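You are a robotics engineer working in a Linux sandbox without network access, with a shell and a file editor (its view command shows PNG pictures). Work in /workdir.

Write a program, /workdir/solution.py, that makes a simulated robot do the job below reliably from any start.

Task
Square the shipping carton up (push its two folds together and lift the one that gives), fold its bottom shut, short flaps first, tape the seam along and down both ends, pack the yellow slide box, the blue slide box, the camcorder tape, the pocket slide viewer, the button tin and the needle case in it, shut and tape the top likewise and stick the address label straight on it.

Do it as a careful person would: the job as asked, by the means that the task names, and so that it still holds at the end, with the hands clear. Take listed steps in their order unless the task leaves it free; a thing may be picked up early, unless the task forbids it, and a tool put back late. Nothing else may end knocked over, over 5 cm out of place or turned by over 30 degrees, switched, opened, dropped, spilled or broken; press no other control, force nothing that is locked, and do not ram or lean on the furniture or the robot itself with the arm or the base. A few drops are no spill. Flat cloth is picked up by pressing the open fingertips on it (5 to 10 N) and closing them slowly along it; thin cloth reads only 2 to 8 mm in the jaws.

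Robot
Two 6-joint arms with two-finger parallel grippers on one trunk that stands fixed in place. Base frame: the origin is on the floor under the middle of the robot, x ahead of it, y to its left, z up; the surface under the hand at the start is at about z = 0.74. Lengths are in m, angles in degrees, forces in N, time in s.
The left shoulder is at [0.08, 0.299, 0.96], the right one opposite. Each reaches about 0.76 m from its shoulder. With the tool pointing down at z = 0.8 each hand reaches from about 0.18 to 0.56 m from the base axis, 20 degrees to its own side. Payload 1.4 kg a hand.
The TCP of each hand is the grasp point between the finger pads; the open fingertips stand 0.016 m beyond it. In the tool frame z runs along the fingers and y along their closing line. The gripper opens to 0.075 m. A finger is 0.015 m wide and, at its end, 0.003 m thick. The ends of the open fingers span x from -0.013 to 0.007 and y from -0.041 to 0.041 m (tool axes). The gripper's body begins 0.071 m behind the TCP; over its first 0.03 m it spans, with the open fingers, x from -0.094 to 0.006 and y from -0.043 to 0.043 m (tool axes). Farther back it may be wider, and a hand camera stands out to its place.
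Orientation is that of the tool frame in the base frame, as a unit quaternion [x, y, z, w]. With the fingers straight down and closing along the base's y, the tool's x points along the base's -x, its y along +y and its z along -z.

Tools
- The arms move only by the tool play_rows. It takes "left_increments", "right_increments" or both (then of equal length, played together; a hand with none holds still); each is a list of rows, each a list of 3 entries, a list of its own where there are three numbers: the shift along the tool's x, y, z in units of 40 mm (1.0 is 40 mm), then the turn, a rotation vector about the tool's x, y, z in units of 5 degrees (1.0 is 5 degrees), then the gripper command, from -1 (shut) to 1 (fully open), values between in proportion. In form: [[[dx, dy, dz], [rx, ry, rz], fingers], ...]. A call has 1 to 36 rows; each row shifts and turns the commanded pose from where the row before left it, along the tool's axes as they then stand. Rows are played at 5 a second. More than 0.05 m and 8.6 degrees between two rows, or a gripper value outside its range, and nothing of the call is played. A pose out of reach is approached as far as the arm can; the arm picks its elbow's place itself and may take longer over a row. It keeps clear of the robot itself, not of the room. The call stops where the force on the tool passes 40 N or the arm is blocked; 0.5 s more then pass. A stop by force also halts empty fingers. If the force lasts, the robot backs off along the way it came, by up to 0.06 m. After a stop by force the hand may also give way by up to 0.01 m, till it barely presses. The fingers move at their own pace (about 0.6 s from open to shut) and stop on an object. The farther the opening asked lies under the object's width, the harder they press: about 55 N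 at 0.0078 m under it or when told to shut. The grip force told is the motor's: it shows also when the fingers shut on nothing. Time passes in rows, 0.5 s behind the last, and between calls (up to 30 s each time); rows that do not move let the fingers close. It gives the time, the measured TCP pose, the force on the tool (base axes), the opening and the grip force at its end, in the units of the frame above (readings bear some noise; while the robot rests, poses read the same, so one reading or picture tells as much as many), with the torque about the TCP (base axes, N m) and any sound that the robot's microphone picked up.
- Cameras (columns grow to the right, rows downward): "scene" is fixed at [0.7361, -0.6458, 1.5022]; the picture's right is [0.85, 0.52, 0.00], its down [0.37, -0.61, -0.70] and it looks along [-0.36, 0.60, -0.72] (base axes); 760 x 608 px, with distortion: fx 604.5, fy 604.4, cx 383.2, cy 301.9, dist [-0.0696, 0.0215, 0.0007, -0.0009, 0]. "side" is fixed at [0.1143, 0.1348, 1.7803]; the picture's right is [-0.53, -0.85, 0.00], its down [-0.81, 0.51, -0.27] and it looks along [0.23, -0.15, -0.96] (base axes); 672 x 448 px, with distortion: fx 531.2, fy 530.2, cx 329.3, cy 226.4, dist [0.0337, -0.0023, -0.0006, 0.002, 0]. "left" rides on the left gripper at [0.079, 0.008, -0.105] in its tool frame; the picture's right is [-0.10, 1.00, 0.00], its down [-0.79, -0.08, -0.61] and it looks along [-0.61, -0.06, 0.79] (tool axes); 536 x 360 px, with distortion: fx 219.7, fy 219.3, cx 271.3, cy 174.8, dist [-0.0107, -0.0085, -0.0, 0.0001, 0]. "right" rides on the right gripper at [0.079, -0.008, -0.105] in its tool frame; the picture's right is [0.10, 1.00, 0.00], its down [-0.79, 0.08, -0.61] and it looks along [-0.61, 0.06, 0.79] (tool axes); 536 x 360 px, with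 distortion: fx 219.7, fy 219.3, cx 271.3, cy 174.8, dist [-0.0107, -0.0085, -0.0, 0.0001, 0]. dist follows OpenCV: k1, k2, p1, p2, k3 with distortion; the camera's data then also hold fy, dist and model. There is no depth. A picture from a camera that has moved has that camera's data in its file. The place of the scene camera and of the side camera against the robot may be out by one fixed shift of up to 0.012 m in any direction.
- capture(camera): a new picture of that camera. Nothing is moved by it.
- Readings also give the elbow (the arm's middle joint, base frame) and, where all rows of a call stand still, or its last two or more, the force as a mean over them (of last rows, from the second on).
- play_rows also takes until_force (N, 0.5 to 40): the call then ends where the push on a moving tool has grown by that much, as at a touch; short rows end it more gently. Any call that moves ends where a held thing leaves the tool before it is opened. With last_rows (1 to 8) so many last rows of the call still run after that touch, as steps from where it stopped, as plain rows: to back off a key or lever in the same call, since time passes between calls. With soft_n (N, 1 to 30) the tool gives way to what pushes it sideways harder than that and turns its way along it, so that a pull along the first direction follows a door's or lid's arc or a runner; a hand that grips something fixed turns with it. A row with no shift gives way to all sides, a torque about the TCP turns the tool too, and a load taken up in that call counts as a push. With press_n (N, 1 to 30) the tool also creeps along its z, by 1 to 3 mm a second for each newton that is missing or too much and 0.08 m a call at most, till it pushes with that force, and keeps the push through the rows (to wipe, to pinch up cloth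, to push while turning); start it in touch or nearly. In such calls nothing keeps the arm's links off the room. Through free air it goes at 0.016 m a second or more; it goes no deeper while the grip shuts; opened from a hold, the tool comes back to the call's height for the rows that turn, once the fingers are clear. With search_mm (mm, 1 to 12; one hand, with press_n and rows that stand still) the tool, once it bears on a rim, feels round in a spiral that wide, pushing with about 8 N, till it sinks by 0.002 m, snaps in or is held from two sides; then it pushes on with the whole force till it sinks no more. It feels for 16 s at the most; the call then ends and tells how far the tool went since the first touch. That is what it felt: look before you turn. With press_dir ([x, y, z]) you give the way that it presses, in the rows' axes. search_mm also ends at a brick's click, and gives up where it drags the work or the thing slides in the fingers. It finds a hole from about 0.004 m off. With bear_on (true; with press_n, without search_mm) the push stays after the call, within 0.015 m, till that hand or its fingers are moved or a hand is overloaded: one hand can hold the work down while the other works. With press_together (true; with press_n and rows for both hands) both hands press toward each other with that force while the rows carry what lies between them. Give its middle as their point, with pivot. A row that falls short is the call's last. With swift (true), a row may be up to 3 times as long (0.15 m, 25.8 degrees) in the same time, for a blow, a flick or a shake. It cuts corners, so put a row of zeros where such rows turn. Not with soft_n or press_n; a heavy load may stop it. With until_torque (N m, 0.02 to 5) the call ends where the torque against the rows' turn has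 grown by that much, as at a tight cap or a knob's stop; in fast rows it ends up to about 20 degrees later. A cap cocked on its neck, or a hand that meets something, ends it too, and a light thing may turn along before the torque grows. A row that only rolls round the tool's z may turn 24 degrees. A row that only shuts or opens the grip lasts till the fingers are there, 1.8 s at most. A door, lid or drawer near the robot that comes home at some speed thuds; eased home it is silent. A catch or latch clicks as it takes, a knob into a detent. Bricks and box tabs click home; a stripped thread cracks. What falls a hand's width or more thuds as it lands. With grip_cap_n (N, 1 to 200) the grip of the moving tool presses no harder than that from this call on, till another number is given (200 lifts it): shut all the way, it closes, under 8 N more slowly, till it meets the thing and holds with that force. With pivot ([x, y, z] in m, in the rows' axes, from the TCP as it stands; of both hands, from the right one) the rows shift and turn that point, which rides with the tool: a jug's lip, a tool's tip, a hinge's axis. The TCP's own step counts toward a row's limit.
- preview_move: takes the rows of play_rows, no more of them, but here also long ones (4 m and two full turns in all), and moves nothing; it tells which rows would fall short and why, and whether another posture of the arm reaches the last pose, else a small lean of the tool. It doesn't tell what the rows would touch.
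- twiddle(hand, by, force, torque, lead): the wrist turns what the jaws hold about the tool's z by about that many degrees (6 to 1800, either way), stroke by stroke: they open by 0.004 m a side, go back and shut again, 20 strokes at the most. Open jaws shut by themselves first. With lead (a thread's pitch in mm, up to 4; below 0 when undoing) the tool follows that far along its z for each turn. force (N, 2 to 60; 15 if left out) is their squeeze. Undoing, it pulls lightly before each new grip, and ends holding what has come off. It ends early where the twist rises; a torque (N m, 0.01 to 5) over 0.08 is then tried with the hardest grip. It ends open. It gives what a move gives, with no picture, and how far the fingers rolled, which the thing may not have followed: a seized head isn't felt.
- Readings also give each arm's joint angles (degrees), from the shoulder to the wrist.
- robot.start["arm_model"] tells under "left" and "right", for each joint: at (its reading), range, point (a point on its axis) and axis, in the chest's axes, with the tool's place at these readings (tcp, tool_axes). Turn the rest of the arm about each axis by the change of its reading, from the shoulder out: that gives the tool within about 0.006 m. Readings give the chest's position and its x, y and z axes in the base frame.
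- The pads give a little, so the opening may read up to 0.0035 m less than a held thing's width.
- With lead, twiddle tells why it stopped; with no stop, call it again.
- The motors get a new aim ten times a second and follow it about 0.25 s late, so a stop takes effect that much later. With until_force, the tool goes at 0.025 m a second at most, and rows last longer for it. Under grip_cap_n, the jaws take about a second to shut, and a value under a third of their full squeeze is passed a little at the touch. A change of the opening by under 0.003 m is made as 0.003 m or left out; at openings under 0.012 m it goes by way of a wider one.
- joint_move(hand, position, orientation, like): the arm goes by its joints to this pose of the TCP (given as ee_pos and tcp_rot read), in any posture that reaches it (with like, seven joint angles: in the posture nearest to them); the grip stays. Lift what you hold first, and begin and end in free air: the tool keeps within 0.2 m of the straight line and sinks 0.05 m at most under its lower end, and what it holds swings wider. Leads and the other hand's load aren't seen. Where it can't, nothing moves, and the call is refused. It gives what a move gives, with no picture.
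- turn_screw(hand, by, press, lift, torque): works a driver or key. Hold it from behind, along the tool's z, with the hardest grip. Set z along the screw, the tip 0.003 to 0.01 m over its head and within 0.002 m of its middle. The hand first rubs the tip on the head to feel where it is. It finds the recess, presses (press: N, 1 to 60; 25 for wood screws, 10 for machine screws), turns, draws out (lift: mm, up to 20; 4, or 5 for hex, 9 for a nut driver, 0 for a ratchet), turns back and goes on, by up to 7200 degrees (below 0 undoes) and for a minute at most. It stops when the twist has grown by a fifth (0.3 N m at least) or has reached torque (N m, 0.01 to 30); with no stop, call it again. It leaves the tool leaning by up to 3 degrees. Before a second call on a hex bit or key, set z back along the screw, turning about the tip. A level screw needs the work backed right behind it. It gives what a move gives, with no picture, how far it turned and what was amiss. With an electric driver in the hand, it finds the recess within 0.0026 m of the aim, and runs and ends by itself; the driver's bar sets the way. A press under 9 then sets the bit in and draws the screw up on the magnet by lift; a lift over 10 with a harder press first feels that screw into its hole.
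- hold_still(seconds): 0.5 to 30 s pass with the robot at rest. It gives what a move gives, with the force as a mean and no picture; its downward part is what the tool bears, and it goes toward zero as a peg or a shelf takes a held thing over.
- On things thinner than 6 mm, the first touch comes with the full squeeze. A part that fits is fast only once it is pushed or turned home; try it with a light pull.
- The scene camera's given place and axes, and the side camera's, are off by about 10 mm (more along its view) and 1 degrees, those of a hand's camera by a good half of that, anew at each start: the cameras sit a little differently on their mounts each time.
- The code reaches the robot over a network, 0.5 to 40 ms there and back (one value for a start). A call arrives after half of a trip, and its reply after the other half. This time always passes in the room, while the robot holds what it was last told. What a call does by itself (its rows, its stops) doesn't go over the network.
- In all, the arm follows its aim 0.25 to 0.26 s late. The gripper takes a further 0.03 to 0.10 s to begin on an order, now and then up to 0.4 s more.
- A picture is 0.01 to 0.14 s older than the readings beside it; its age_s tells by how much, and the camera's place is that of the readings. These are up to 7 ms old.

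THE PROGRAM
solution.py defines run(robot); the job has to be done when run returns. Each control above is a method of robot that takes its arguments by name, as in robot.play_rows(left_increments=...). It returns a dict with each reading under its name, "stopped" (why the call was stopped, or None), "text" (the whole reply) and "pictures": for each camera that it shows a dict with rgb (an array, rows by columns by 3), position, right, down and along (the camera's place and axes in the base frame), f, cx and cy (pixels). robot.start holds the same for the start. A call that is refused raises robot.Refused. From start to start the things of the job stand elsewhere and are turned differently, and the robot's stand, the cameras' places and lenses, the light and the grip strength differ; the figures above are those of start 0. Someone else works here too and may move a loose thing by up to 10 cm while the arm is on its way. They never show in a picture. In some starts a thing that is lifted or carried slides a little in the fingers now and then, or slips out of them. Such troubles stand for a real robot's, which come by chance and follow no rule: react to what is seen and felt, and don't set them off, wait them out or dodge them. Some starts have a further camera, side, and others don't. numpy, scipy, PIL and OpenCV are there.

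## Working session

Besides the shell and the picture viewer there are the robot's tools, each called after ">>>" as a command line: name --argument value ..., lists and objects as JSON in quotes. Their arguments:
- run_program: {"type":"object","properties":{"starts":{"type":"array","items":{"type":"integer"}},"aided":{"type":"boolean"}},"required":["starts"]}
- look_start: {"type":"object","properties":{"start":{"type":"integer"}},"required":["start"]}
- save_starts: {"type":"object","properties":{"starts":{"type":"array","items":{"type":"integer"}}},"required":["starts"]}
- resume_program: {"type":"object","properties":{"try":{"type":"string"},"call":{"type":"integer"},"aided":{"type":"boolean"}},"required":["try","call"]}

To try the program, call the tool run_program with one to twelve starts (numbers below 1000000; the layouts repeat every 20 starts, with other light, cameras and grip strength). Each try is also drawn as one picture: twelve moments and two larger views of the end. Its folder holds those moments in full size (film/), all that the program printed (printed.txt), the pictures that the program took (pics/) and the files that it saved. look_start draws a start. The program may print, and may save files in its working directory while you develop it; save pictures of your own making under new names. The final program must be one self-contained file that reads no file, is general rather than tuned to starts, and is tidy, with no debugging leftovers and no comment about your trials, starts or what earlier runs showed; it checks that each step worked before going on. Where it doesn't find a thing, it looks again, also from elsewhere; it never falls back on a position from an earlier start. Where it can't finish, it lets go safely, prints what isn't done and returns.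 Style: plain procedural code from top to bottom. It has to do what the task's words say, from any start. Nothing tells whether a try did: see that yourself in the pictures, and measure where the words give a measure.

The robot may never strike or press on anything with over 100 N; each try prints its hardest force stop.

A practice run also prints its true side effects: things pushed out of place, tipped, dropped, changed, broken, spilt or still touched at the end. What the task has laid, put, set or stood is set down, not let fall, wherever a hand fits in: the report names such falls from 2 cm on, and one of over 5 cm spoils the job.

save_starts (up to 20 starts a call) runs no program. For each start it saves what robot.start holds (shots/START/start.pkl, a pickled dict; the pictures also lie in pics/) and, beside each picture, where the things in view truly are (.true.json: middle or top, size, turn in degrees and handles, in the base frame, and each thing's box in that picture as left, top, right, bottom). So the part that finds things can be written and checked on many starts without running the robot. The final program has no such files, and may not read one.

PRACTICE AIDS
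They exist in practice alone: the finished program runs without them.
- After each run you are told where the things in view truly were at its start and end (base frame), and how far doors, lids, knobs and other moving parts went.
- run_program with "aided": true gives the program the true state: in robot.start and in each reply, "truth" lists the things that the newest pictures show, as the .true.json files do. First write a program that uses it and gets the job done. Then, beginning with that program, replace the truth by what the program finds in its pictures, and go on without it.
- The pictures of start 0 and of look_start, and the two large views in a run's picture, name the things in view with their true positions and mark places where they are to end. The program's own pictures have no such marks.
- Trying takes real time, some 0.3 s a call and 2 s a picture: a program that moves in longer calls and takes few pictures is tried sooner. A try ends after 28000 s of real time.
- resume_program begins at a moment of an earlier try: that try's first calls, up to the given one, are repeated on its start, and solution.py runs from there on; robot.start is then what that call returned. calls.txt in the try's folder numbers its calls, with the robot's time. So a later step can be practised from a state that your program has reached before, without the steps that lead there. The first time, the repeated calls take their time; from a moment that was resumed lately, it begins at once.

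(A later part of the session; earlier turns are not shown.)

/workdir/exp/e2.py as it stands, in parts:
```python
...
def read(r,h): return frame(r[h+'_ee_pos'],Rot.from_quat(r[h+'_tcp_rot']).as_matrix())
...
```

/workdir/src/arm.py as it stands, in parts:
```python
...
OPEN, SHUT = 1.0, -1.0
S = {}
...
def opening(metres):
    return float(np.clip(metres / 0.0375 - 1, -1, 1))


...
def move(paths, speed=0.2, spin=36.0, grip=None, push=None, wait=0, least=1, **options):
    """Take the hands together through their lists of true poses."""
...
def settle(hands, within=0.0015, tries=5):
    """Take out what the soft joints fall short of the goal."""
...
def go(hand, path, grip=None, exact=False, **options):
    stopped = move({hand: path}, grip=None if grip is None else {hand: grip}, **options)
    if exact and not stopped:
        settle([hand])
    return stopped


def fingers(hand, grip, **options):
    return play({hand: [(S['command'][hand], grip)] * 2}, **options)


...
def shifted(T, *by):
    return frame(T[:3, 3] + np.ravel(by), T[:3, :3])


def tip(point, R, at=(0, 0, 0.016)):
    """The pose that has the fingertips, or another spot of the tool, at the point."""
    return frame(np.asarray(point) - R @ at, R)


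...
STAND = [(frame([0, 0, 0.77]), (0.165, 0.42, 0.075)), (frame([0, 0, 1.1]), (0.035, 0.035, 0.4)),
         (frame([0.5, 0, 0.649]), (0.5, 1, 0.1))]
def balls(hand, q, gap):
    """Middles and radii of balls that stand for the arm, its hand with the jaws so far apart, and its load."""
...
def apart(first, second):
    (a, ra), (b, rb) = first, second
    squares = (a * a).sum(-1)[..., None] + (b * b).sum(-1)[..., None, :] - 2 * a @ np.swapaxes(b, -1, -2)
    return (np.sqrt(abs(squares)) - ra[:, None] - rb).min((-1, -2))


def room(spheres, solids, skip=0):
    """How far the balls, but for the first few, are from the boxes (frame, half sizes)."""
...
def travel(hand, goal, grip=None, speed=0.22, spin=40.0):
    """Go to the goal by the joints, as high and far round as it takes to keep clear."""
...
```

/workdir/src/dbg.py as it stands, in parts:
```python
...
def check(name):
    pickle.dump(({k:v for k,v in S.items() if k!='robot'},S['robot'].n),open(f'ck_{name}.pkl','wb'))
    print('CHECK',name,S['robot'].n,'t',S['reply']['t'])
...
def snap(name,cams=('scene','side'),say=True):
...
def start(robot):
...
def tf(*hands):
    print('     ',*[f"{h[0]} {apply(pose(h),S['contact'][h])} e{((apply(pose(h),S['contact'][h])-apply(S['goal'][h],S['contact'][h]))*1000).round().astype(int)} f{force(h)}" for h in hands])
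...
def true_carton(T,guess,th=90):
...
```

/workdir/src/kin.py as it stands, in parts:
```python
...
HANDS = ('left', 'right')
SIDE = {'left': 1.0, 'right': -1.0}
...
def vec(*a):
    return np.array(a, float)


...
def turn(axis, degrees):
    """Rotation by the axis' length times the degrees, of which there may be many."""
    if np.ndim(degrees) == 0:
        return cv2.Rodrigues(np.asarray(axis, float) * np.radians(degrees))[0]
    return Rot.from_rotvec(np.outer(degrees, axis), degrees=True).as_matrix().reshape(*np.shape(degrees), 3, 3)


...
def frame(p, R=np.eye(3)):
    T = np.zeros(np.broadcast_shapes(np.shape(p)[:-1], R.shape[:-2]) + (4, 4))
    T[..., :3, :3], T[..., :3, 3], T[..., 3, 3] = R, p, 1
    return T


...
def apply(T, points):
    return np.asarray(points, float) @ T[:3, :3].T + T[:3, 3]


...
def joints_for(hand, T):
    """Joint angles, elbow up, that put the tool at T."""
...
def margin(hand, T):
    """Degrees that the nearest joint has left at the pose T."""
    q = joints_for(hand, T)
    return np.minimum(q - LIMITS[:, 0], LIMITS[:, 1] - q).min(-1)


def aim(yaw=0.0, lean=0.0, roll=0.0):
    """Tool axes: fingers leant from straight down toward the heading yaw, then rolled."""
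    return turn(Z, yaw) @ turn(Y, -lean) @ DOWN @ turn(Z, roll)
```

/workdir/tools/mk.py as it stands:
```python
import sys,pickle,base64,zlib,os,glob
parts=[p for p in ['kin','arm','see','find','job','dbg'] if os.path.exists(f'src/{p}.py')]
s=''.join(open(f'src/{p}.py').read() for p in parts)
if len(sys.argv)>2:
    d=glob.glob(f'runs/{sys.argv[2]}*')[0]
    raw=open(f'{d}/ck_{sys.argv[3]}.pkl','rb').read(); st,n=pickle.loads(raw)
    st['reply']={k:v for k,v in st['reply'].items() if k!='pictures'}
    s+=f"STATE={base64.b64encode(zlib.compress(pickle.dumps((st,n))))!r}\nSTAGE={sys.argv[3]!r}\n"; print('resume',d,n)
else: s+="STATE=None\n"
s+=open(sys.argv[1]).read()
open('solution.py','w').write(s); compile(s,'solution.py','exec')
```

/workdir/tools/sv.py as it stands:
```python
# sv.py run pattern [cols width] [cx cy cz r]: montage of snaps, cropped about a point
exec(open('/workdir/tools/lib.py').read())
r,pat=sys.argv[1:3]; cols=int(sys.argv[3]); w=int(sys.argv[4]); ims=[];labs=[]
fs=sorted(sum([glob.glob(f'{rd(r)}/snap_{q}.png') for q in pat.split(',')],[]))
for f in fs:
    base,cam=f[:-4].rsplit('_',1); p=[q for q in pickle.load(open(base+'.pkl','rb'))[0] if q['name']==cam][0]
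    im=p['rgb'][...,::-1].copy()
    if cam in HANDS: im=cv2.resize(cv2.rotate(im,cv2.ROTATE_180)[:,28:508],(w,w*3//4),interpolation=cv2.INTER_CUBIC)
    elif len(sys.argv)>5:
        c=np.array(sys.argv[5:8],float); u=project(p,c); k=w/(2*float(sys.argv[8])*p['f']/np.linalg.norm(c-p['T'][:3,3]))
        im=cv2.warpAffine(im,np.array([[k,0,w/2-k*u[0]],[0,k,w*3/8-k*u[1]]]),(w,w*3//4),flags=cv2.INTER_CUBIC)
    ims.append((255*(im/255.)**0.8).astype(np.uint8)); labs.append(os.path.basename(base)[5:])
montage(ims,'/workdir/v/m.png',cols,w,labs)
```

```bash
cd /workdir && cat > exp/e19.py <<'E'
def run(robot):
    st=start(robot); L='left'; R='right'
    C,th=S['C']
    if st=='held':
        C=C@frame([0.075*np.cos(np.radians(th)),0.075*np.sin(np.radians(th))-0.075,0])
        S['solids']={'carton':(C,(0.11,0.075,0.125))}
        def flap(t,a): return C@frame([0.11,0.075,0.044],turn(Z,t-90))@frame([0,-0.075,0],turn(Y,-a))
        G=frame([0,-0.015,0.058],aim(90,20))
        travel(R,shifted(flap(th,0)@G,0,0,0.05),grip=opening(0.06)); go(R,flap(th,0)@G,speed=0.06,exact=True); fingers(R,SHUT)
        go(R,[flap(91,0)@G,flap(91,18)@G],speed=0.05,spin=20)
        fingers(L,opening(0.03)); go(L,S['goal'][L]@frame([0,0,-0.09])); snap('rel',['side'])
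        go(R,flap(90,55)@G,spin=20); snap('f55',['side']); tf(R)
        go(R,flap(90,22)@G,spin=25); fingers(R,opening(0.04)); go(R,S['goal'][R]@frame([0,0,-0.06]))
        C,th=S['C']=true_carton(snap('lock'),C); check('lock')
    S['solids']={'carton':(C,(0.115,0.075,0.125))}
    def at(a,t=90,out=0.004,r=0.058):
        o={}
        for h,s in ((L,-1),(R,1)):
            n=turn(Z,t-90)@vec(-s,0,0); c,sn=np.cos(np.radians(a)),np.sin(np.radians(a))
            p=vec(0.11*s,0,0.044)+r*(n*sn+Z*c)+out*(-n*c+Z*sn)
            o[h]=C@tip(p,aim(0,40) if h==L else aim(165,40))
        return o
    pre=at(10,th,0.022)
    for h in HANDS: travel(h,pre[h],grip=SHUT)
    settle(HANDS); snap('pre',['scene','left','right']); check('pre')
    def fold(a,t):
        n=C[:3,:3]@vec(np.cos(np.radians(a)),0,-np.sin(np.radians(a))); F=min(3,a/20)
        move(at(a,t),speed=0.05,push={L:F*n,R:F*n*[-1,-1,1]},least=3)
    for a,t in ((30,85),(50,90),(70,90)):
        fold(a,t); C2,th=true_carton(snap('f%d'%a,['side']),C); tf(*HANDS)
    if th<75: return
    for top in (90,115,140):
        for a in range(60,top+1,5):
            if a==top or a%30==0: fold(a,90)
        snap('top',['side']); tf(*HANDS)
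        move({h:[at(a,90,0.008)[h] for a in np.linspace(top,25,6)] for h in HANDS},speed=0.06)
        S['C']=true_carton(snap('rel%d'%top),C)
    check('short')
E
python3 tools/mk.py exp/e19.py 033 held
```

```text
resume runs/033_start14 128
```

>>> resume_program --try "033_start14" --call 128 --aided true

```text
start 14: the program crashed; ended at 164 s after 21 calls; force stops 0; side effects: keep carton left bottom is still touched; picture: runs/035_start14/film.png
truly, at the start (base frame, m): shipping carton middle [0.313, 0.042, 0.751], turned -90.0 degrees; yellow slide box middle [0.533, 0.291, 0.762], turned 116.0 degrees; shipping carton inside top [0.271, 0.042, 0.827], turned -90.0 degrees; blue slide box middle [0.485, 0.381, 0.764], turned 169.0 degrees; camcorder tape middle [0.336, 0.228, 0.758], turned 0.0 degrees; pocket slide viewer middle [0.231, 0.227, 0.766], turned -90.0 degrees; button tin middle [0.268, 0.307, 0.762], turned -74.0 degrees; needle case middle [0.345, 0.374, 0.759], turned 103.0 degrees; address label middle [0.421, -0.457, 0.824], turned -90.0 degrees; shipping carton back bottom flap middle [0.227, -0.108, 0.76], turned to 0.0 degrees (shut 90.0, open 0.0); shipping carton back wall middle [0.314, -0.107, 0.76], turned to 178.0 degrees (shut 90.0, open 0.0); shipping carton front bottom flap middle [0.226, 0.042, 0.751], turned to 0.0 degrees (shut 90.0, open 0.0); packing board middle [0.343, -0.062, 0.744], turned -90.0 degrees; shipping carton left bottom flap middle [0.23, 0.077, 0.757], turned to 0.0 degrees (shut 90.0, open 0.0); shipping carton left wall middle [0.312, 0.078, 0.757], turned to 2.0 degrees (shut 90.0, open 0.0); shipping carton right bottom flap middle [0.232, -0.143, 0.753], turned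 to -0.0 degrees (shut 90.0, open 0.0)
truly, at the end (base frame, m): shipping carton middle [0.315, -0.081, 0.873], turned -55.0 degrees; yellow slide box middle [0.533, 0.29, 0.762], turned 116.0 degrees; shipping carton inside top [0.378, -0.037, 0.915], turned -55.0 degrees; blue slide box middle [0.485, 0.381, 0.764], turned 169.0 degrees; camcorder tape middle [0.336, 0.228, 0.758], turned 0.0 degrees; pocket slide viewer middle [0.231, 0.227, 0.766], turned -90.0 degrees; button tin middle [0.268, 0.307, 0.762], turned -74.0 degrees; needle case middle [0.345, 0.374, 0.759], turned 103.0 degrees; address label middle [0.421, -0.457, 0.824], turned -90.0 degrees; shipping carton left bottom flap middle [0.319, 0.047, 0.955], turned to 3.9 degrees (shut 90.0, open 0.0); shipping carton right bottom flap middle [0.442, -0.129, 0.955], turned to 10.7 degrees (shut 90.0, open 0.0); shipping carton front bottom flap middle [0.315, -0.081, 0.959], turned to 0.8 degrees (shut 90.0, open 0.0); shipping carton left wall middle [0.318, 0.049, 0.873], turned to 84.7 degrees (shut 90.0, open 0.0); shipping carton back bottom flap middle [0.448, -0.005, 0.959], turned to 0.2 degrees (shut 90.0, open 0.0); shipping carton right wall middle [0.445, -0.135, 0.873], turned to 84.7 degrees (shut 90.0, open 0.0); shipping carton back wall middle [0.448, -0.005, 0.873], turned to 95.3 degrees (shut 90.0, open 0.0)
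truly, parts that move: shipping carton back bottom flap turns from 90 (shut) to 0 (open) degrees: 0 at the start, -2.1 to 0.2 on the way, 0.2 at the end; shipping carton back wall turns from 90 (shut) to 0 (open) degrees: 178 at the start, 90.4 to 178 on the way, 95.3 at the end; shipping carton front bottom flap turns from 90 (shut) to 0 (open) degrees: 0 at the start, 0 to 0.8 on the way, 0.8 at the end; shipping carton left bottom flap turns from 90 (shut) to 0 (open) degrees: 0 at the start, 0 to 3.9 on the way, 3.9 at the end; shipping carton left wall turns from 90 (shut) to 0 (open) degrees: 2 at the start, 2 to 84.7 on the way, 84.7 at the end; shipping carton right bottom flap turns from 90 (shut) to 0 (open) degrees: -0 at the start, -0.7 to 27.7 on the way, 10.7 at the end; shipping carton left top flap turns from 90 (shut) to 0 (open) degrees: 1.4 at the start, 1.4 to 1.4 on the way, 1.4 at the end; shipping carton right wall turns from 90 (shut) to 0 (open) degrees: 75.3 at the start, 69.8 to 89.6 on the way, 84.7 at the end
0 rel [0.32, -0.086, 0.873] -56.0 90 rbf=16 bbf=0 rw=89 fbf=0 lbf=0 bw=90 rtf=0
  TXT 141 right hand out of reach, approached as far as the arm can: row 5 (row 5: the arm would meet the other arm; short by 0.004 m and 4.0 degrees)
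1 f55 [0.324, -0.09, 0.874] -54.0 89 rbf=27 bbf=0 rw=87 fbf=0 lbf=0 bw=92 rtf=0
      r [ 0.432 -0.123  0.958] e[0 0 0] f[-0.1  0.1  0.6]
2 lock [0.312, -0.08, 0.873] -55.0 90 rbf=10 bbf=0 fbf=0 lbf=0 rw=84 bw=95 lw=84
    carton [ 0.379 -0.042  0.873] x [ 0.572 -0.82   0.001] z [-0.001  0.001  1.   ] head -55.1 th 85 res 0.0018
CHECK lock 148 t 162.3
Traceback (most recent call last):
  File "solution.py", line 651, in run
    for h in HANDS: travel(h,pre[h],grip=SHUT)
                    ~~~~~~^^^^^^^^^^^^^^^^^^^^
  File "solution.py", line 363, in travel
    return go(hand, [forward(hand, k) for p, q in zip(route, route[1:])
  File "solution.py", line 264, in go
    stopped = move({hand: path}, grip=None if grip is None else {hand: grip}, **options)
  File "solution.py", line 232, in move
    raise Failed(f'the {h} arm cannot reach a pose on its way (joints {q.round()})')
<run_path>.Failed: the right arm cannot reach a pose on its way (joints [  11.   39.  -38.   96.   39. -102.])
```

```bash
cd /workdir && cat >> src/arm.py <<'E'


def aims(yaws, leans, rolls):
    return aim(*(g.ravel() for g in np.meshgrid(yaws, leans, rolls)))


def ranked(hand, paths, solids, liking=0.0, gap=0.0, skip=6, keep=60):
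    """The best of many paths (path, step, 4, 4) by reach and room: their numbers, scores and joint angles."""
    reach = margin(hand, paths).min(1)
    likely = np.argsort(-np.minimum(reach, 12) / 4 - liking)[:1500]
    q = joints_for(hand, paths[likely])
    free = np.minimum(room(balls(hand, q, gap), solids, skip), room(balls(hand, q, gap), STAND, 6)).min(1)
    score = (liking + np.zeros(len(paths)))[likely] - shortage(reach[likely] / 14) - shortage(free / 0.014)
    best = np.argsort(-score)[:keep]
    return likely[best], score[best], q[best]


def shortage(share):
    return 3 * np.maximum(1 - share, 0) ** 2


def paired(paths, solids, liking, gap, skip=6):
    """For each hand the number of the path that goes best with the other's."""
    (i, first, a), (j, second, b) = (ranked(h, paths[h], solids, liking[h], gap[h], skip) for h in HANDS)
    others = balls('right', b, gap['right'])
    free = np.array([apart(balls('left', q, gap['left']), others).min(1) for q in a])
    score = first[:, None] + second - shortage(free / 0.02)
    m, n = np.unravel_index(score.argmax(), score.shape)
    return {'left': i[m], 'right': j[n]}, score[m, n]
E
python3 - <<'E'
s=open('/workdir/exp/e19.py').read()
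a=s.index("    def at("); b=s.index("    pre=at(")
s=s[:a]+'''    def spot(h,a,t=90,out=0.004,r=0.058):
        s=-SIDE[h]; n=turn(Z,t-90)@vec(-s,0,0); c,sn=np.cos(np.radians(a)),np.sin(np.radians(a))
        return apply(C,vec(0.11*s,0,0.044)+r*(n*sn+Z*c)+out*(-n*c+Z*sn))
    A=aims(range(0,360,15),(10,20,30,40),range(0,360,15)); t0=time.time()
    sol=[(C@frame([0,s*0.075,0]),(0.11,0.002,0.123)) for s in(1,-1)]+[(C@frame([s*0.11,0,0]),(0.002,0.075,0.046)) for s in(1,-1)]
    paths={h:tip(np.array([spot(h,a,90,o) for a,o in((0,0.02),(90,0),(125,0))]),A[:,None]) for h in HANDS}
    k,sc=paired(paths,sol,{h:A[:,:,2]@C[:3,0]*SIDE[h] for h in HANDS},{L:0,R:0})
    print(sc,time.time()-t0,[(C[:3,:3].T@A[k[h]]).T[[0,2]] for h in HANDS],[margin(h,paths[h][k[h]]) for h in HANDS])
    def at(*a): return {h:tip(spot(h,*a),A[k[h]]) for h in HANDS}
'''+s[b:]
s=s.replace("pre=at(10,th,0.022)","pre=at(0,th,0.025)")
open('/workdir/exp/e19.py','w').write(s)
E
python3 tools/mk.py exp/e19.py 035 lock
```

```text
resume runs/035_start14 148
```

>>> resume_program --try "035_start14" --call 148 --aided true

```text
start 14: the program ran to its end; ended at 175 s after 15 calls; force stops 0; side effects: keep carton right bottom is still touched; picture: runs/036_start14/film.png
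truly, at the start (base frame, m): shipping carton middle [0.313, 0.042, 0.751], turned -90.0 degrees; yellow slide box middle [0.533, 0.291, 0.762], turned 116.0 degrees; shipping carton inside top [0.271, 0.042, 0.827], turned -90.0 degrees; blue slide box middle [0.485, 0.381, 0.764], turned 169.0 degrees; camcorder tape middle [0.336, 0.228, 0.758], turned 0.0 degrees; pocket slide viewer middle [0.231, 0.227, 0.766], turned -90.0 degrees; button tin middle [0.268, 0.307, 0.762], turned -74.0 degrees; needle case middle [0.345, 0.374, 0.759], turned 103.0 degrees; address label middle [0.421, -0.457, 0.824], turned -90.0 degrees; shipping carton back bottom flap middle [0.227, -0.108, 0.76], turned to 0.0 degrees (shut 90.0, open 0.0); shipping carton back wall middle [0.314, -0.107, 0.76], turned to 178.0 degrees (shut 90.0, open 0.0); shipping carton front bottom flap middle [0.226, 0.042, 0.751], turned to 0.0 degrees (shut 90.0, open 0.0); packing board middle [0.343, -0.062, 0.744], turned -90.0 degrees; shipping carton left bottom flap middle [0.23, 0.077, 0.757], turned to 0.0 degrees (shut 90.0, open 0.0); shipping carton left wall middle [0.312, 0.078, 0.757], turned to 2.0 degrees (shut 90.0, open 0.0); shipping carton right bottom flap middle [0.232, -0.143, 0.753], turned to -0.0 degrees (shut 90.0, open 0.0)
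truly, at the end (base frame, m): shipping carton middle [0.272, -0.071, 0.873], turned -28.0 degrees; yellow slide box middle [0.533, 0.29, 0.762], turned 116.0 degrees; blue slide box middle [0.485, 0.381, 0.764], turned 169.0 degrees; camcorder tape middle [0.336, 0.228, 0.758], turned 0.0 degrees; pocket slide viewer middle [0.231, 0.227, 0.766], turned -90.0 degrees; button tin middle [0.268, 0.307, 0.762], turned -74.0 degrees; needle case middle [0.345, 0.374, 0.759], turned 103.0 degrees; address label middle [0.421, -0.457, 0.824], turned -90.0 degrees; shipping carton right bottom flap middle [0.426, -0.071, 0.955], turned to 11.2 degrees (shut 90.0, open 0.0); shipping carton back bottom flap middle [0.394, 0.025, 0.959], turned to -2.5 degrees (shut 90.0, open 0.0); shipping carton right wall middle [0.431, -0.077, 0.873], turned to 65.2 degrees (shut 90.0, open 0.0); shipping carton back wall middle [0.393, 0.023, 0.873], turned to 114.8 degrees (shut 90.0, open 0.0); shipping carton front bottom flap middle [0.272, -0.071, 0.959], turned to -0.1 degrees (shut 90.0, open 0.0); shipping carton left bottom flap middle [0.235, 0.029, 0.955], turned to 1.4 degrees (shut 90.0, open 0.0); shipping carton left wall middle [0.234, 0.03, 0.873], turned to 65.2 degrees (shut 90.0, open 0.0); shipping carton right top flap middle [0.43, -0.077, 0.791], turned to 0.7 degrees (shut 90.0, open 0.0)
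truly, parts that move: shipping carton back bottom flap turns from 90 (shut) to 0 (open) degrees: 0 at the start, -6.2 to 0.2 on the way, -2.5 at the end; shipping carton back wall turns from 90 (shut) to 0 (open) degrees: 178 at the start, 90.4 to 178 on the way, 114.8 at the end; shipping carton front bottom flap turns from 90 (shut) to 0 (open) degrees: 0 at the start, -0.1 to 0.8 on the way, -0.1 at the end; shipping carton left bottom flap turns from 90 (shut) to 0 (open) degrees: 0 at the start, 0 to 2.2 on the way, 1.4 at the end; shipping carton left wall turns from 90 (shut) to 0 (open) degrees: 2 at the start, 2 to 87.6 on the way, 65.2 at the end; shipping carton right bottom flap turns from 90 (shut) to 0 (open) degrees: -0 at the start, -0.7 to 27.7 on the way, 11.2 at the end; shipping carton right wall turns from 90 (shut) to 0 (open) degrees: 70.3 at the start, 57 to 89.6 on the way, 65.2 at the end; shipping carton back top flap turns from 90 (shut) to 0 (open) degrees: -1 at the start, -1 to -1 on the way, -1 at the end
0.49327509558359356 0.6754848957061768 [array([[-0.863,  0.074, -0.499],
       [ 0.497, -0.043, -0.866]]), array([[ 0.538, -0.691, -0.483],
       [-0.411,  0.286, -0.866]])] [array([41.134, 53.286, 61.148]), array([ 9.729, 32.483, 38.449])]
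0 pre [0.312, -0.08, 0.873] -55.0 90 lbf=0 rbf=10 lw=84 rw=84 fbf=0 bbf=0 bw=95
CHECK pre 157 t 170.9
1 f30 [0.284, -0.092, 0.873] -32.0 90 rbf=14 lbf=2 bbf=-6 rw=57 fbf=0 lw=57 bw=123
    carton [ 0.353 -0.058  0.873] x [ 0.851 -0.525 -0.   ] z [-0.    -0.001  1.   ] head -31.6 th 57 res 0.0019
      l [0.335 0.029 0.978] e[6 3 9] f[ 1.9 -2.  -3.3] r [ 0.429 -0.113  0.965] e[ 0 -3 -5] f[-0.7  1.2 -0.3]
2 f50 [0.277, -0.079, 0.873] -29.0 90 rbf=11 bbf=-2 rw=64 lbf=1 fbf=0 bw=115 lw=64
    carton [ 0.339 -0.033  0.873] x [ 0.874 -0.486  0.001] z [-0.001  0.001  1.   ] head -29.1 th 65 res 0.0019
      l [0.348 0.012 0.965] e[ 8 -2  7] f[ 1.2 -1.  -3. ] r [ 0.414 -0.099  0.95 ] e[-4 -1 -7] f[-0.5  0.6 -0.2]
3 f70 [0.272, -0.071, 0.873] -28.0 90 rbf=11 bbf=-2 rw=65 bw=114 fbf=0 lbf=1 lw=65
    carton [ 0.333 -0.024  0.873] x [ 0.882 -0.472  0.001] z [-0.001  0.001  1.   ] head -28.1 th 65 res 0.0021
      l [0.35  0.006 0.944] e[4 2 3] f[ 1.5 -1.4 -4.5] r [ 0.41  -0.091  0.935] e[-1 -2 -6] f[-0.2  0.7 -1.4]
```

```bash
cd /workdir && python3 tools/sv.py 036 '00*,01*' 4 400 0.38 -0.05 0.95 0.22
```

```text
(no output)
```

View /workdir/v/m.png

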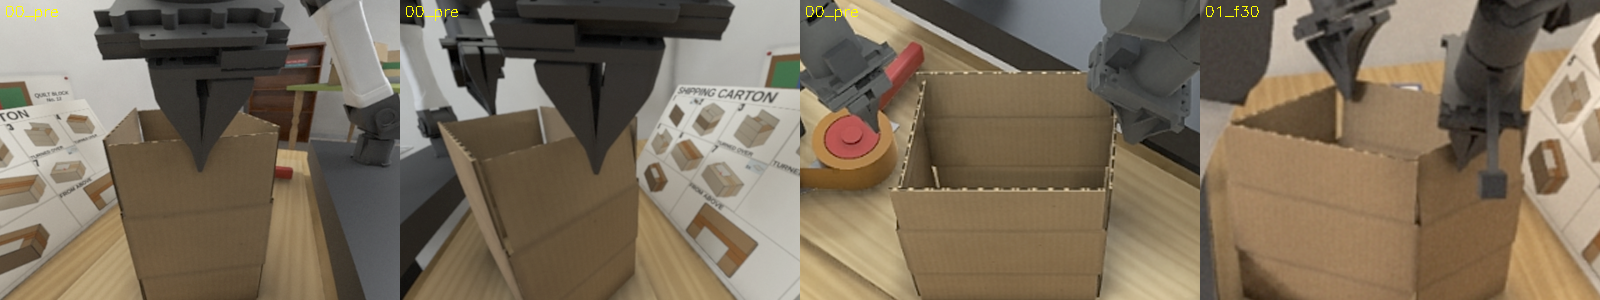

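```bash
cd /workdir
cat > exp/e20.py <<'E'
def run(robot):
    st=start(robot); L='left'; R='right'
    C,th=S['C']
    def flap(t,a): return C@frame([0.11,0.075,0.044],turn(Z,t-90))@frame([0,-0.075,0],turn(Y,-a))
    G=frame([0,-0.015,0.058],aim(90,20))
    if st=='held':
        C=C@frame([0.075*np.cos(np.radians(th)),0.075*np.sin(np.radians(th))-0.075,0])
        S['solids']={'carton':(C,(0.11,0.075,0.125))}
        travel(R,shifted(flap(th,0)@G,0,0,0.05),grip=opening(0.06)); go(R,flap(th,0)@G,speed=0.06,exact=True); fingers(R,SHUT)
        go(R,[flap(91,0)@G],speed=0.05,spin=20)
        fingers(L,opening(0.03)); go(L,shifted(S['goal'][L]@frame([0,0,-0.05]),0,0,0.03)); C,th=S['C']=true_carton(snap('sq'),C); check('sq')
    def spot(h,a,out=0.006,r=0.055,y=0):
        s=-SIDE[h]; n=vec(-s,0,0); c,sn=np.cos(np.radians(a)),np.sin(np.radians(a))
        return vec(0.11*s,y,0.044)+r*(n*sn+Z*c)+out*(-n*c+Z*sn)
    def push(a,F=3): return {L:F*C[:3,:3]@vec(np.cos(np.radians(a)),0,-np.sin(np.radians(a)))}
    def A(a,out=0.008,y=-0.015): return C@tip(spot(L,a,out,0.055,y),aim(15,20),[0,0.0325,0.016])
    travel(L,A(0,0.045,-0.025),grip=opening(0.065)); settle([L])
    go(L,A(0),speed=0.05); snap('touch',['left','side'])
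    for a in (25,50,75):
        go(L,A(a),speed=0.05,push=push(a),least=3); T=snap('f%d'%a,['side']); tf(*HANDS)
    if T['shipping carton left bottom flap']['now']<50: return
    go(L,[A(45),A(20),shifted(A(20),0,0,0.04)],speed=0.08); snap('r75',['side'])
    def B(a,out=0.003): return C@tip(spot(L,a,out,0.055),aim(0,25))
    go(L,B(20),grip=SHUT)
    for top in (90,115,140):
        go(L,[B(a) for a in np.linspace(40,top,5)],speed=0.06,push=push(top)); snap('p%d'%top,['side','left']); tf(*HANDS)
        go(L,[B(a) for a in np.linspace(top,25,5)],speed=0.08); S['C']=true_carton(snap('r%d'%top,['side','left']),C)
    check('one')
E
python3 tools/mk.py exp/e20.py 033 held
```

```text
resume runs/033_start14 128
```

>>> resume_program --try "033_start14" --call 128 --aided true

```text
start 14: the program ran to its end; ended at 166 s after 27 calls; force stops 0; side effects: keep carton left bottom is still touched; keep carton right bottom is still touched; keep carton front bottom is still touched; picture: runs/037_start14/film.png
truly, at the start (base frame, m): shipping carton middle [0.313, 0.042, 0.751], turned -90.0 degrees; yellow slide box middle [0.533, 0.291, 0.762], turned 116.0 degrees; shipping carton inside top [0.271, 0.042, 0.827], turned -90.0 degrees; blue slide box middle [0.485, 0.381, 0.764], turned 169.0 degrees; camcorder tape middle [0.336, 0.228, 0.758], turned 0.0 degrees; pocket slide viewer middle [0.231, 0.227, 0.766], turned -90.0 degrees; button tin middle [0.268, 0.307, 0.762], turned -74.0 degrees; needle case middle [0.345, 0.374, 0.759], turned 103.0 degrees; address label middle [0.421, -0.457, 0.824], turned -90.0 degrees; shipping carton back bottom flap middle [0.227, -0.108, 0.76], turned to 0.0 degrees (shut 90.0,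 open 0.0); shipping carton back wall middle [0.314, -0.107, 0.76], turned to 178.0 degrees (shut 90.0, open 0.0); shipping carton front bottom flap middle [0.226, 0.042, 0.751], turned to 0.0 degrees (shut 90.0, open 0.0); packing board middle [0.343, -0.062, 0.744], turned -90.0 degrees; shipping carton left bottom flap middle [0.23, 0.077, 0.757], turned to 0.0 degrees (shut 90.0, open 0.0); shipping carton left wall middle [0.312, 0.078, 0.757], turned to 2.0 degrees (shut 90.0, open 0.0); shipping carton right bottom flap middle [0.232, -0.143, 0.753], turned to -0.0 degrees (shut 90.0, open 0.0)
truly, at the end (base frame, m): shipping carton middle [0.34, -0.113, 0.874], turned -58.0 degrees; yellow slide box middle [0.533, 0.29, 0.762], turned 116.0 degrees; shipping carton inside top [0.406, -0.072, 0.916], turned -58.0 degrees; blue slide box middle [0.485, 0.381, 0.764], turned 169.0 degrees; camcorder tape middle [0.336, 0.228, 0.758], turned 0.0 degrees; pocket slide viewer middle [0.231, 0.227, 0.766], turned -90.0 degrees; button tin middle [0.268, 0.307, 0.762], turned -74.0 degrees; needle case middle [0.345, 0.374, 0.759], turned 103.0 degrees; address label middle [0.421, -0.457, 0.824], turned -90.0 degrees; shipping carton right bottom flap middle [0.462, -0.163, 0.957], turned to 4.4 degrees (shut 90.0, open 0.0); shipping carton left bottom flap middle [0.354, 0.012, 0.952], turned to 23.1 degrees (shut 90.0, open 0.0); shipping carton left wall middle [0.346, 0.024, 0.873], turned to 91.4 degrees (shut 90.0, open 0.0); shipping carton right wall middle [0.464, -0.166, 0.875], turned to 91.4 degrees (shut 90.0, open 0.0); shipping carton front bottom flap middle [0.341, -0.112, 0.96], turned to 2.4 degrees (shut 90.0, open 0.0); shipping carton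 back bottom flap middle [0.469, -0.029, 0.96], turned to -0.0 degrees (shut 90.0, open 0.0); shipping carton back wall middle [0.469, -0.029, 0.874], turned to 88.6 degrees (shut 90.0, open 0.0)
truly, parts that move: shipping carton back bottom flap turns from 90 (shut) to 0 (open) degrees: 0 at the start, 0 to 0.2 on the way, -0 at the end; shipping carton back wall turns from 90 (shut) to 0 (open) degrees: 178 at the start, 88.6 to 178 on the way, 88.6 at the end; shipping carton front bottom flap turns from 90 (shut) to 0 (open) degrees: 0 at the start, 0 to 2.4 on the way, 2.4 at the end; shipping carton left bottom flap turns from 90 (shut) to 0 (open) degrees: 0 at the start, 0 to 23.1 on the way, 23.1 at the end; shipping carton left wall turns from 90 (shut) to 0 (open) degrees: 2 at the start, 2 to 91.4 on the way, 91.4 at the end; shipping carton right bottom flap turns from 90 (shut) to 0 (open) degrees: -0 at the start, -1 to 4.4 on the way, 4.4 at the end; shipping carton right wall turns from 90 (shut) to 0 (open) degrees: 70.3 at the start, 70 to 91.4 on the way, 91.4 at the end; shipping carton back top flap turns from 90 (shut) to 0 (open) degrees: -1 at the start, -1 to -1 on the way, -1 at the end
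0 sq [0.32, -0.087, 0.873] -56.0 90 rbf=0 bbf=0 rw=90 fbf=0 lbf=0 bw=89 rtf=0 lw=90
    carton [ 0.384 -0.044  0.873] x [ 0.559 -0.829  0.004] z [-0.001  0.004  1.   ] head -56.0 th 90 res 0.0021
CHECK sq 141 t 155.7
1 touch [0.323, -0.091, 0.873] -57.0 90 rbf=0 lbf=2 rw=90 fbf=0 lw=90 bbf=0 bw=89 rtf=0
2 f25 [0.333, -0.105, 0.874] -58.0 90 rbf=2 lbf=9 rw=90 fbf=1 lw=90 bbf=0 bw=89
      l [0.3   0.005 0.979] e[3 4 8] f[ 2.5 -2.4 -4.1] r [ 0.447 -0.157  0.959] e[  7 -17  -2] f[-2.9  1.4  5.7]
3 f50 [0.339, -0.113, 0.874] -58.0 90 rbf=4 lbf=12 rw=90 fbf=1 lw=90 bbf=0 bw=89
      l [ 0.308 -0.005  0.979] e[-1 10 20] f[  4.   -4.2 -10.3] r [ 0.452 -0.163  0.959] e[ 13 -23  -1] f[-3.8  2.7  5.5]
4 f75 [0.34, -0.113, 0.874] -58.0 90 rbf=4 lbf=23 lw=91 rw=91 fbf=2 bbf=0 bw=88
      l [ 0.309 -0.007  0.948] e[-8 20  9] f[ 3.8 -4.  -7.9] r [ 0.452 -0.164  0.959] e[ 13 -24  -1] f[-3.9  2.9  5.6]
```

```bash
cd /workdir && python3 - <<'E'
s=open('exp/e20.py').read()
a=s.index("    def push(")
s=s[:a]+'''    S['contact'][R]=vec(0,0,0); hold=S['goal'][R]
    def pushed(P,a,F=6.5):
        f=F*C[:3,:3]@vec(np.cos(np.radians(a)),0,-np.sin(np.radians(a)))
        move({L:P,R:hold},push={L:f,R:f*[-1,-1,0]},speed=0.06,least=3)
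    def A(a,out=0.008,y=-0.015): return C@tip(spot(L,a,out,0.06,y),aim(15,20),[0,0.0325,0.016])
    S['contact'][L]=vec(-0.006,0.0325,0.016)
    travel(L,A(0,0.045,-0.025),grip=opening(0.065)); settle([L])
    go(L,A(0),speed=0.05); snap('touch',['left','side'])
    for a in (15,35,55,75):
        pushed(A(a),a); T=snap('f%d'%a,['side','left']); tf(*HANDS)
    if T['shipping carton left bottom flap']['now']<50: return
    pushed([A(45),A(20),shifted(A(20),0,0,0.04)],0,0); snap('r75',['side'])
    def B(a,out=0.003): return C@tip(spot(L,a,out,0.058),aim(0,25))
    S['contact'][L]=vec(0,0,0.016)
    go(L,B(20),grip=SHUT)
    for top in (90,115,140):
        pushed(B(50),50,3)
        for a in np.linspace(70,top,3): pushed(B(a),a)
        snap('p%d'%top,['side','left']); tf(*HANDS)
        pushed([B(a) for a in np.linspace(top,25,5)],0,0); S['C']=true_carton(snap('r%d'%top,['side','left']),C)
    check('one')
'''
open('exp/e20.py','w').write(s)
E
python3 tools/mk.py exp/e20.py 037 sq
```

```text
resume runs/037_start14 141
```

>>> resume_program --try "037_start14" --call 141 --aided true

```text
start 14: the program ran to its end; ended at 195 s after 48 calls; force stops 0; side effects: keep carton right bottom is still touched; picture: runs/038_start14/film.png
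truly, at the start (base frame, m): shipping carton middle [0.313, 0.042, 0.751], turned -90.0 degrees; yellow slide box middle [0.533, 0.291, 0.762], turned 116.0 degrees; shipping carton inside top [0.271, 0.042, 0.827], turned -90.0 degrees; blue slide box middle [0.485, 0.381, 0.764], turned 169.0 degrees; camcorder tape middle [0.336, 0.228, 0.758], turned 0.0 degrees; pocket slide viewer middle [0.231, 0.227, 0.766], turned -90.0 degrees; button tin middle [0.268, 0.307, 0.762], turned -74.0 degrees; needle case middle [0.345, 0.374, 0.759], turned 103.0 degrees; address label middle [0.421, -0.457, 0.824], turned -90.0 degrees; shipping carton back bottom flap middle [0.227, -0.108, 0.76], turned to 0.0 degrees (shut 90.0, open 0.0); shipping carton back wall middle [0.314, -0.107, 0.76], turned to 178.0 degrees (shut 90.0, open 0.0); shipping carton front bottom flap middle [0.226, 0.042, 0.751], turned to 0.0 degrees (shut 90.0, open 0.0); packing board middle [0.343, -0.062, 0.744], turned -90.0 degrees; shipping carton left bottom flap middle [0.23, 0.077, 0.757], turned to 0.0 degrees (shut 90.0, open 0.0); shipping carton left wall middle [0.312, 0.078, 0.757], turned to 2.0 degrees (shut 90.0, open 0.0); shipping carton right bottom flap middle [0.232, -0.143, 0.753], turned to -0.0 degrees (shut 90.0, open 0.0)
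truly, at the end (base frame, m): shipping carton middle [0.32, -0.098, 0.874], turned -53.0 degrees; yellow slide box middle [0.533, 0.29, 0.762], turned 116.0 degrees; shipping carton inside top [0.381, -0.052, 0.916], turned -53.0 degrees; blue slide box middle [0.485, 0.381, 0.764], turned 169.0 degrees; camcorder tape middle [0.336, 0.228, 0.758], turned 0.0 degrees; pocket slide viewer middle [0.231, 0.227, 0.766], turned -90.0 degrees; button tin middle [0.268, 0.307, 0.762], turned -74.0 degrees; needle case middle [0.345, 0.374, 0.759], turned 103.0 degrees; address label middle [0.421, -0.457, 0.824], turned -90.0 degrees; shipping carton right bottom flap middle [0.45, -0.145, 0.957], turned to -0.4 degrees (shut 90.0, open 0.0); shipping carton left bottom flap middle [0.337, 0.004, 0.91], turned to 101.8 degrees (shut 90.0, open 0.0); shipping carton right wall middle [0.45, -0.145, 0.875], turned to 87.4 degrees (shut 90.0, open 0.0); shipping carton left wall middle [0.317, 0.035, 0.873], turned to 87.4 degrees (shut 90.0, open 0.0); shipping carton back bottom flap middle [0.447, -0.012, 0.96], turned to -0.0 degrees (shut 90.0, open 0.0); shipping carton front bottom flap middle [0.32, -0.097, 0.961], turned to 1.2 degrees (shut 90.0, open 0.0); shipping carton back wall middle [0.447, -0.012, 0.874], turned to 92.6 degrees (shut 90.0, open 0.0)
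truly, parts that move: shipping carton back bottom flap turns from 90 (shut) to 0 (open) degrees: 0 at the start, 0 to 0.2 on the way, -0 at the end; shipping carton back wall turns from 90 (shut) to 0 (open) degrees: 178 at the start, 89.6 to 178 on the way, 92.6 at the end; shipping carton front bottom flap turns from 90 (shut) to 0 (open) degrees: 0 at the start, 0 to 1.8 on the way, 1.2 at the end; shipping carton left bottom flap turns from 90 (shut) to 0 (open) degrees: 0 at the start, 0 to 157.9 on the way, 101.8 at the end; shipping carton left wall turns from 90 (shut) to 0 (open) degrees: 2 at the start, 2 to 90.3 on the way, 87.4 at the end; shipping carton right bottom flap turns from 90 (shut) to 0 (open) degrees: -0 at the start, -1.8 to 1.8 on the way, -0.4 at the end; shipping carton right wall turns from 90 (shut) to 0 (open) degrees: 70.3 at the start, 70 to 90.4 on the way, 87.4 at the end; shipping carton back top flap turns from 90 (shut) to 0 (open) degrees: -1 at the start, -1 to -1 on the way, -1 at the end
0 touch [0.322, -0.09, 0.873] -56.0 90 rbf=0 lbf=3 rw=90 fbf=0 lw=90 bbf=0 bw=89 rtf=0
1 f15 [0.322, -0.09, 0.875] -57.0 90 rbf=0 lbf=26 fbf=1 rw=90 lw=90 bbf=0 bw=89 rtf=0
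      l [0.327 0.022 0.984] e[ 8 -8  5] f[ 3.6 -3.7 -3.1] r [ 0.433 -0.145  0.974] e[-2 -2 -1] f[-4.7  4.1  5.4]
2 f35 [0.324, -0.094, 0.874] -56.0 90 rbf=0 lbf=34 fbf=1 rw=90 lw=90 bbf=0 bw=89 rtf=0
      l [0.332 0.01  0.979] e[ 3 -2  7] f[ 4.4 -3.8 -6. ] r [ 0.436 -0.147  0.975] e[ 1 -4  0] f[-4.6  3.8  5.4]
3 f55 [0.328, -0.099, 0.873] -56.0 90 rbf=1 lbf=53 fbf=1 rw=89 lw=89 bbf=0 bw=90 rtf=0
      l [ 0.345 -0.011  0.963] e[  6 -10   3] f[ 2.8 -2.  -5.6] r [ 0.44  -0.152  0.974] e[ 5 -9 -2] f[-4.5  3.3  6. ]
4 f75 [0.327, -0.098, 0.873] -56.0 90 rbf=1 fbf=1 lbf=69 rw=89 lw=89 bbf=0 bw=90 ftf=0
      l [ 0.349 -0.02   0.946] e[  4 -10   4] f[ 1.9 -0.6 -7.6] r [ 0.44  -0.151  0.973] e[ 5 -8 -2] f[-3.4  1.6  6. ]
5 r75 [0.324, -0.094, 0.873] -55.0 90 rbf=0 lbf=33 rw=89 fbf=1 bbf=0 lw=89 bw=90 rtf=0
6 p90 [0.323, -0.094, 0.873] -55.0 90 lbf=101 rbf=0 lw=88 bbf=0 fbf=1 rw=88 bw=91 ltf=1
      l [0.355 0.003 0.913] e[ 1  3 -7] f[ 0.3 -0.1 -7.2] r [ 0.437 -0.148  0.974] e[ 2 -5 -2] f[-1.8 -0.8  5.9]
7 r90 [0.323, -0.094, 0.873] -55.0 90 rbf=0 lbf=52 rw=88 lw=88 fbf=1 bbf=0 bw=91 rtf=0
    carton [ 0.387 -0.051  0.873] x [ 0.571 -0.821  0.004] z [-0.002  0.003  1.   ] head -55.2 th 89 res 0.0019
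8 p115 [0.319, -0.092, 0.873] -54.0 90 lbf=140 rbf=-1 lw=88 rw=88 ltf=1 bw=92 fbf=1 bbf=0
      l [0.34  0.016 0.881] e[-12  13 -15] f[-0.3  1.5 -5.9] r [ 0.435 -0.145  0.974] e[ 1 -2 -2] f[ 0.1 -3.4  5.9]
9 r115 [0.32, -0.094, 0.874] -54.0 90 rbf=0 lbf=74 rw=87 lw=87 bbf=0 fbf=1 bw=92 rtf=0
    carton [ 0.383 -0.051  0.874] x [ 0.59  -0.807  0.007] z [-0.002  0.006  1.   ] head -53.8 th 88 res 0.0017
10 p140 [0.316, -0.093, 0.874] -53.0 90 lbf=157 lw=87 rbf=-1 ltf=1 rw=87 bw=92 fbf=1 bbf=0
      l [0.331 0.026 0.867] e[-13  12  -7] f[-1.   2.9 -3.8] r [ 0.434 -0.144  0.975] e[-1 -2 -1] f[ 1.5 -5.1  5.5]
11 r140 [0.32, -0.098, 0.874] -53.0 90 rbf=0 lbf=101 rw=87 lw=87 bbf=0 fbf=1 bw=92 rtf=0
    carton [ 0.384 -0.055  0.874] x [ 0.595 -0.804  0.008] z [-0.003  0.008  1.   ] head -53.5 th 87 res 0.0021
CHECK one 189 t 194.5
```

```bash
cd /workdir
cat >> src/dbg.py <<'E'
FL={'left':(vec(-.11,0,.044),X),'right':(vec(.11,0,.044),-X),'front':(vec(0,-.075,.048),Y),'back':(vec(0,.075,.048),-Y)}
def spot(C,f,a,out=0.004,r=0.06,side=0):
    p,n=FL[f]; c,s=np.cos(np.radians(a)),np.sin(np.radians(a))
    return apply(C,p+r*(n*s+Z*c)+out*(-n*c+Z*s)+side*np.cross(Z,n))
def normal(C,f,a): return C[:3,:3]@(FL[f][1]*np.cos(np.radians(a))-Z*np.sin(np.radians(a)))
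E
cat > exp/e21.py <<'E'
def run(robot):
    st=start(robot); L='left'; R='right'
    C,th=S['C']; A=aims(range(0,360,15),(10,20,30,40,50),range(0,360,15))
    if st=='one':
        S['solids']={'carton':(C,(0.11,0.075,0.125))}
        H=C@frame([-0.07,0.075,0.105],aim(0,45,0))
        go(L,[shifted(S['goal'][L],0,0,0.06),shifted(H,0,0,0.05)],grip=opening(0.04)); go(L,H,exact=True,speed=0.08); fingers(L,SHUT)
        fingers(R,opening(0.03)); go(R,shifted(S['goal'][R],0,0,0.05))
        sol=[(C@frame([0,s*0.075,0]),(0.11,0.002,0.123)) for s in(1,-1)]+[(C@frame([s*0.11,0,0]),(0.002,0.075,0.046)) for s in(1,-1)]
        paths=tip(np.array([spot(C,R,a,o) for a,o in((0,0.025),(90,0),(125,0))]),A[:,None])
        k,sc,_=ranked(R,paths,sol,A[:,:,2]@normal(C,R,0)); Q=A[k[0]]; print(sc[0],(C[:3,:3].T@Q).T[[0,2]])
        S['contact']={L:vec(0,0,0),R:vec(0,0,0.016)}
        travel(R,tip(spot(C,R,0,0.025),Q),grip=SHUT); settle([R]); go(R,tip(spot(C,R,0,0.008),Q))
        for a in (15,35,60,90,125):
            f=6*normal(C,R,a); move({R:tip(spot(C,R,a,0.004,0.057),Q),L:H},push={R:f,L:f*[-1,-1,0]},speed=0.07,least=2); snap('f%d'%a,['side']); tf(*HANDS)
        move({R:[tip(spot(C,R,a,0.006),Q) for a in(90,50,20)],L:H},speed=0.1)
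        fingers(L,opening(0.03)); move({h:shifted(S['goal'][h],0,0,0.05) for h in HANDS})
        C,th=S['C']=true_carton(snap('two'),C); check('two')
    F={L:'back',R:'front'}; S['contact']={h:vec(0,0,0.016) for h in HANDS}; S['solids']={'carton':(C,(0.11,0.075,0.125))}
    paths={h:tip(np.array([spot(C,F[h],a,o) for a,o in((0,0.025),(90,0))]),A[:,None]) for h in HANDS}
    k,sc=paired(paths,[(C,(0.11,0.075,0.05))],{h:-abs(A[:,:,2]@normal(C,F[h],0)-0.5) for h in HANDS},{L:0,R:0})
    print(sc,[(C[:3,:3].T@A[k[h]]).T[[0,2]] for h in HANDS],[margin(h,paths[h][k[h]]) for h in HANDS])
    def at(*a): return {h:tip(spot(C,F[h],*a),A[k[h]]) for h in HANDS}
    for h in HANDS: travel(h,at(0,0.025)[h],grip=SHUT)
    settle(HANDS); move(at(0,0.008),speed=0.05); snap('pre')
    for a in (15,35,60,85):
        move(at(a),push={h:8*normal(C,F[h],a) for h in HANDS},speed=0.07,least=2); T=snap('f%d'%a,['side','scene']); tf(*HANDS)
    check('down')
    for f in (5,3,1):
        move(at(88),push={h:f*normal(C,F[h],88) for h in HANDS},least=2); snap('h%d'%f,['scene']); tf(*HANDS)
    move({h:[at(a,0.008)[h] for a in (70,50,30)] for h in HANDS},speed=0.08); S['C']=true_carton(snap('rest'),C); check('creased')
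E
python3 tools/mk.py exp/e21.py 038 one
```

```text
resume runs/038_start14 189
```

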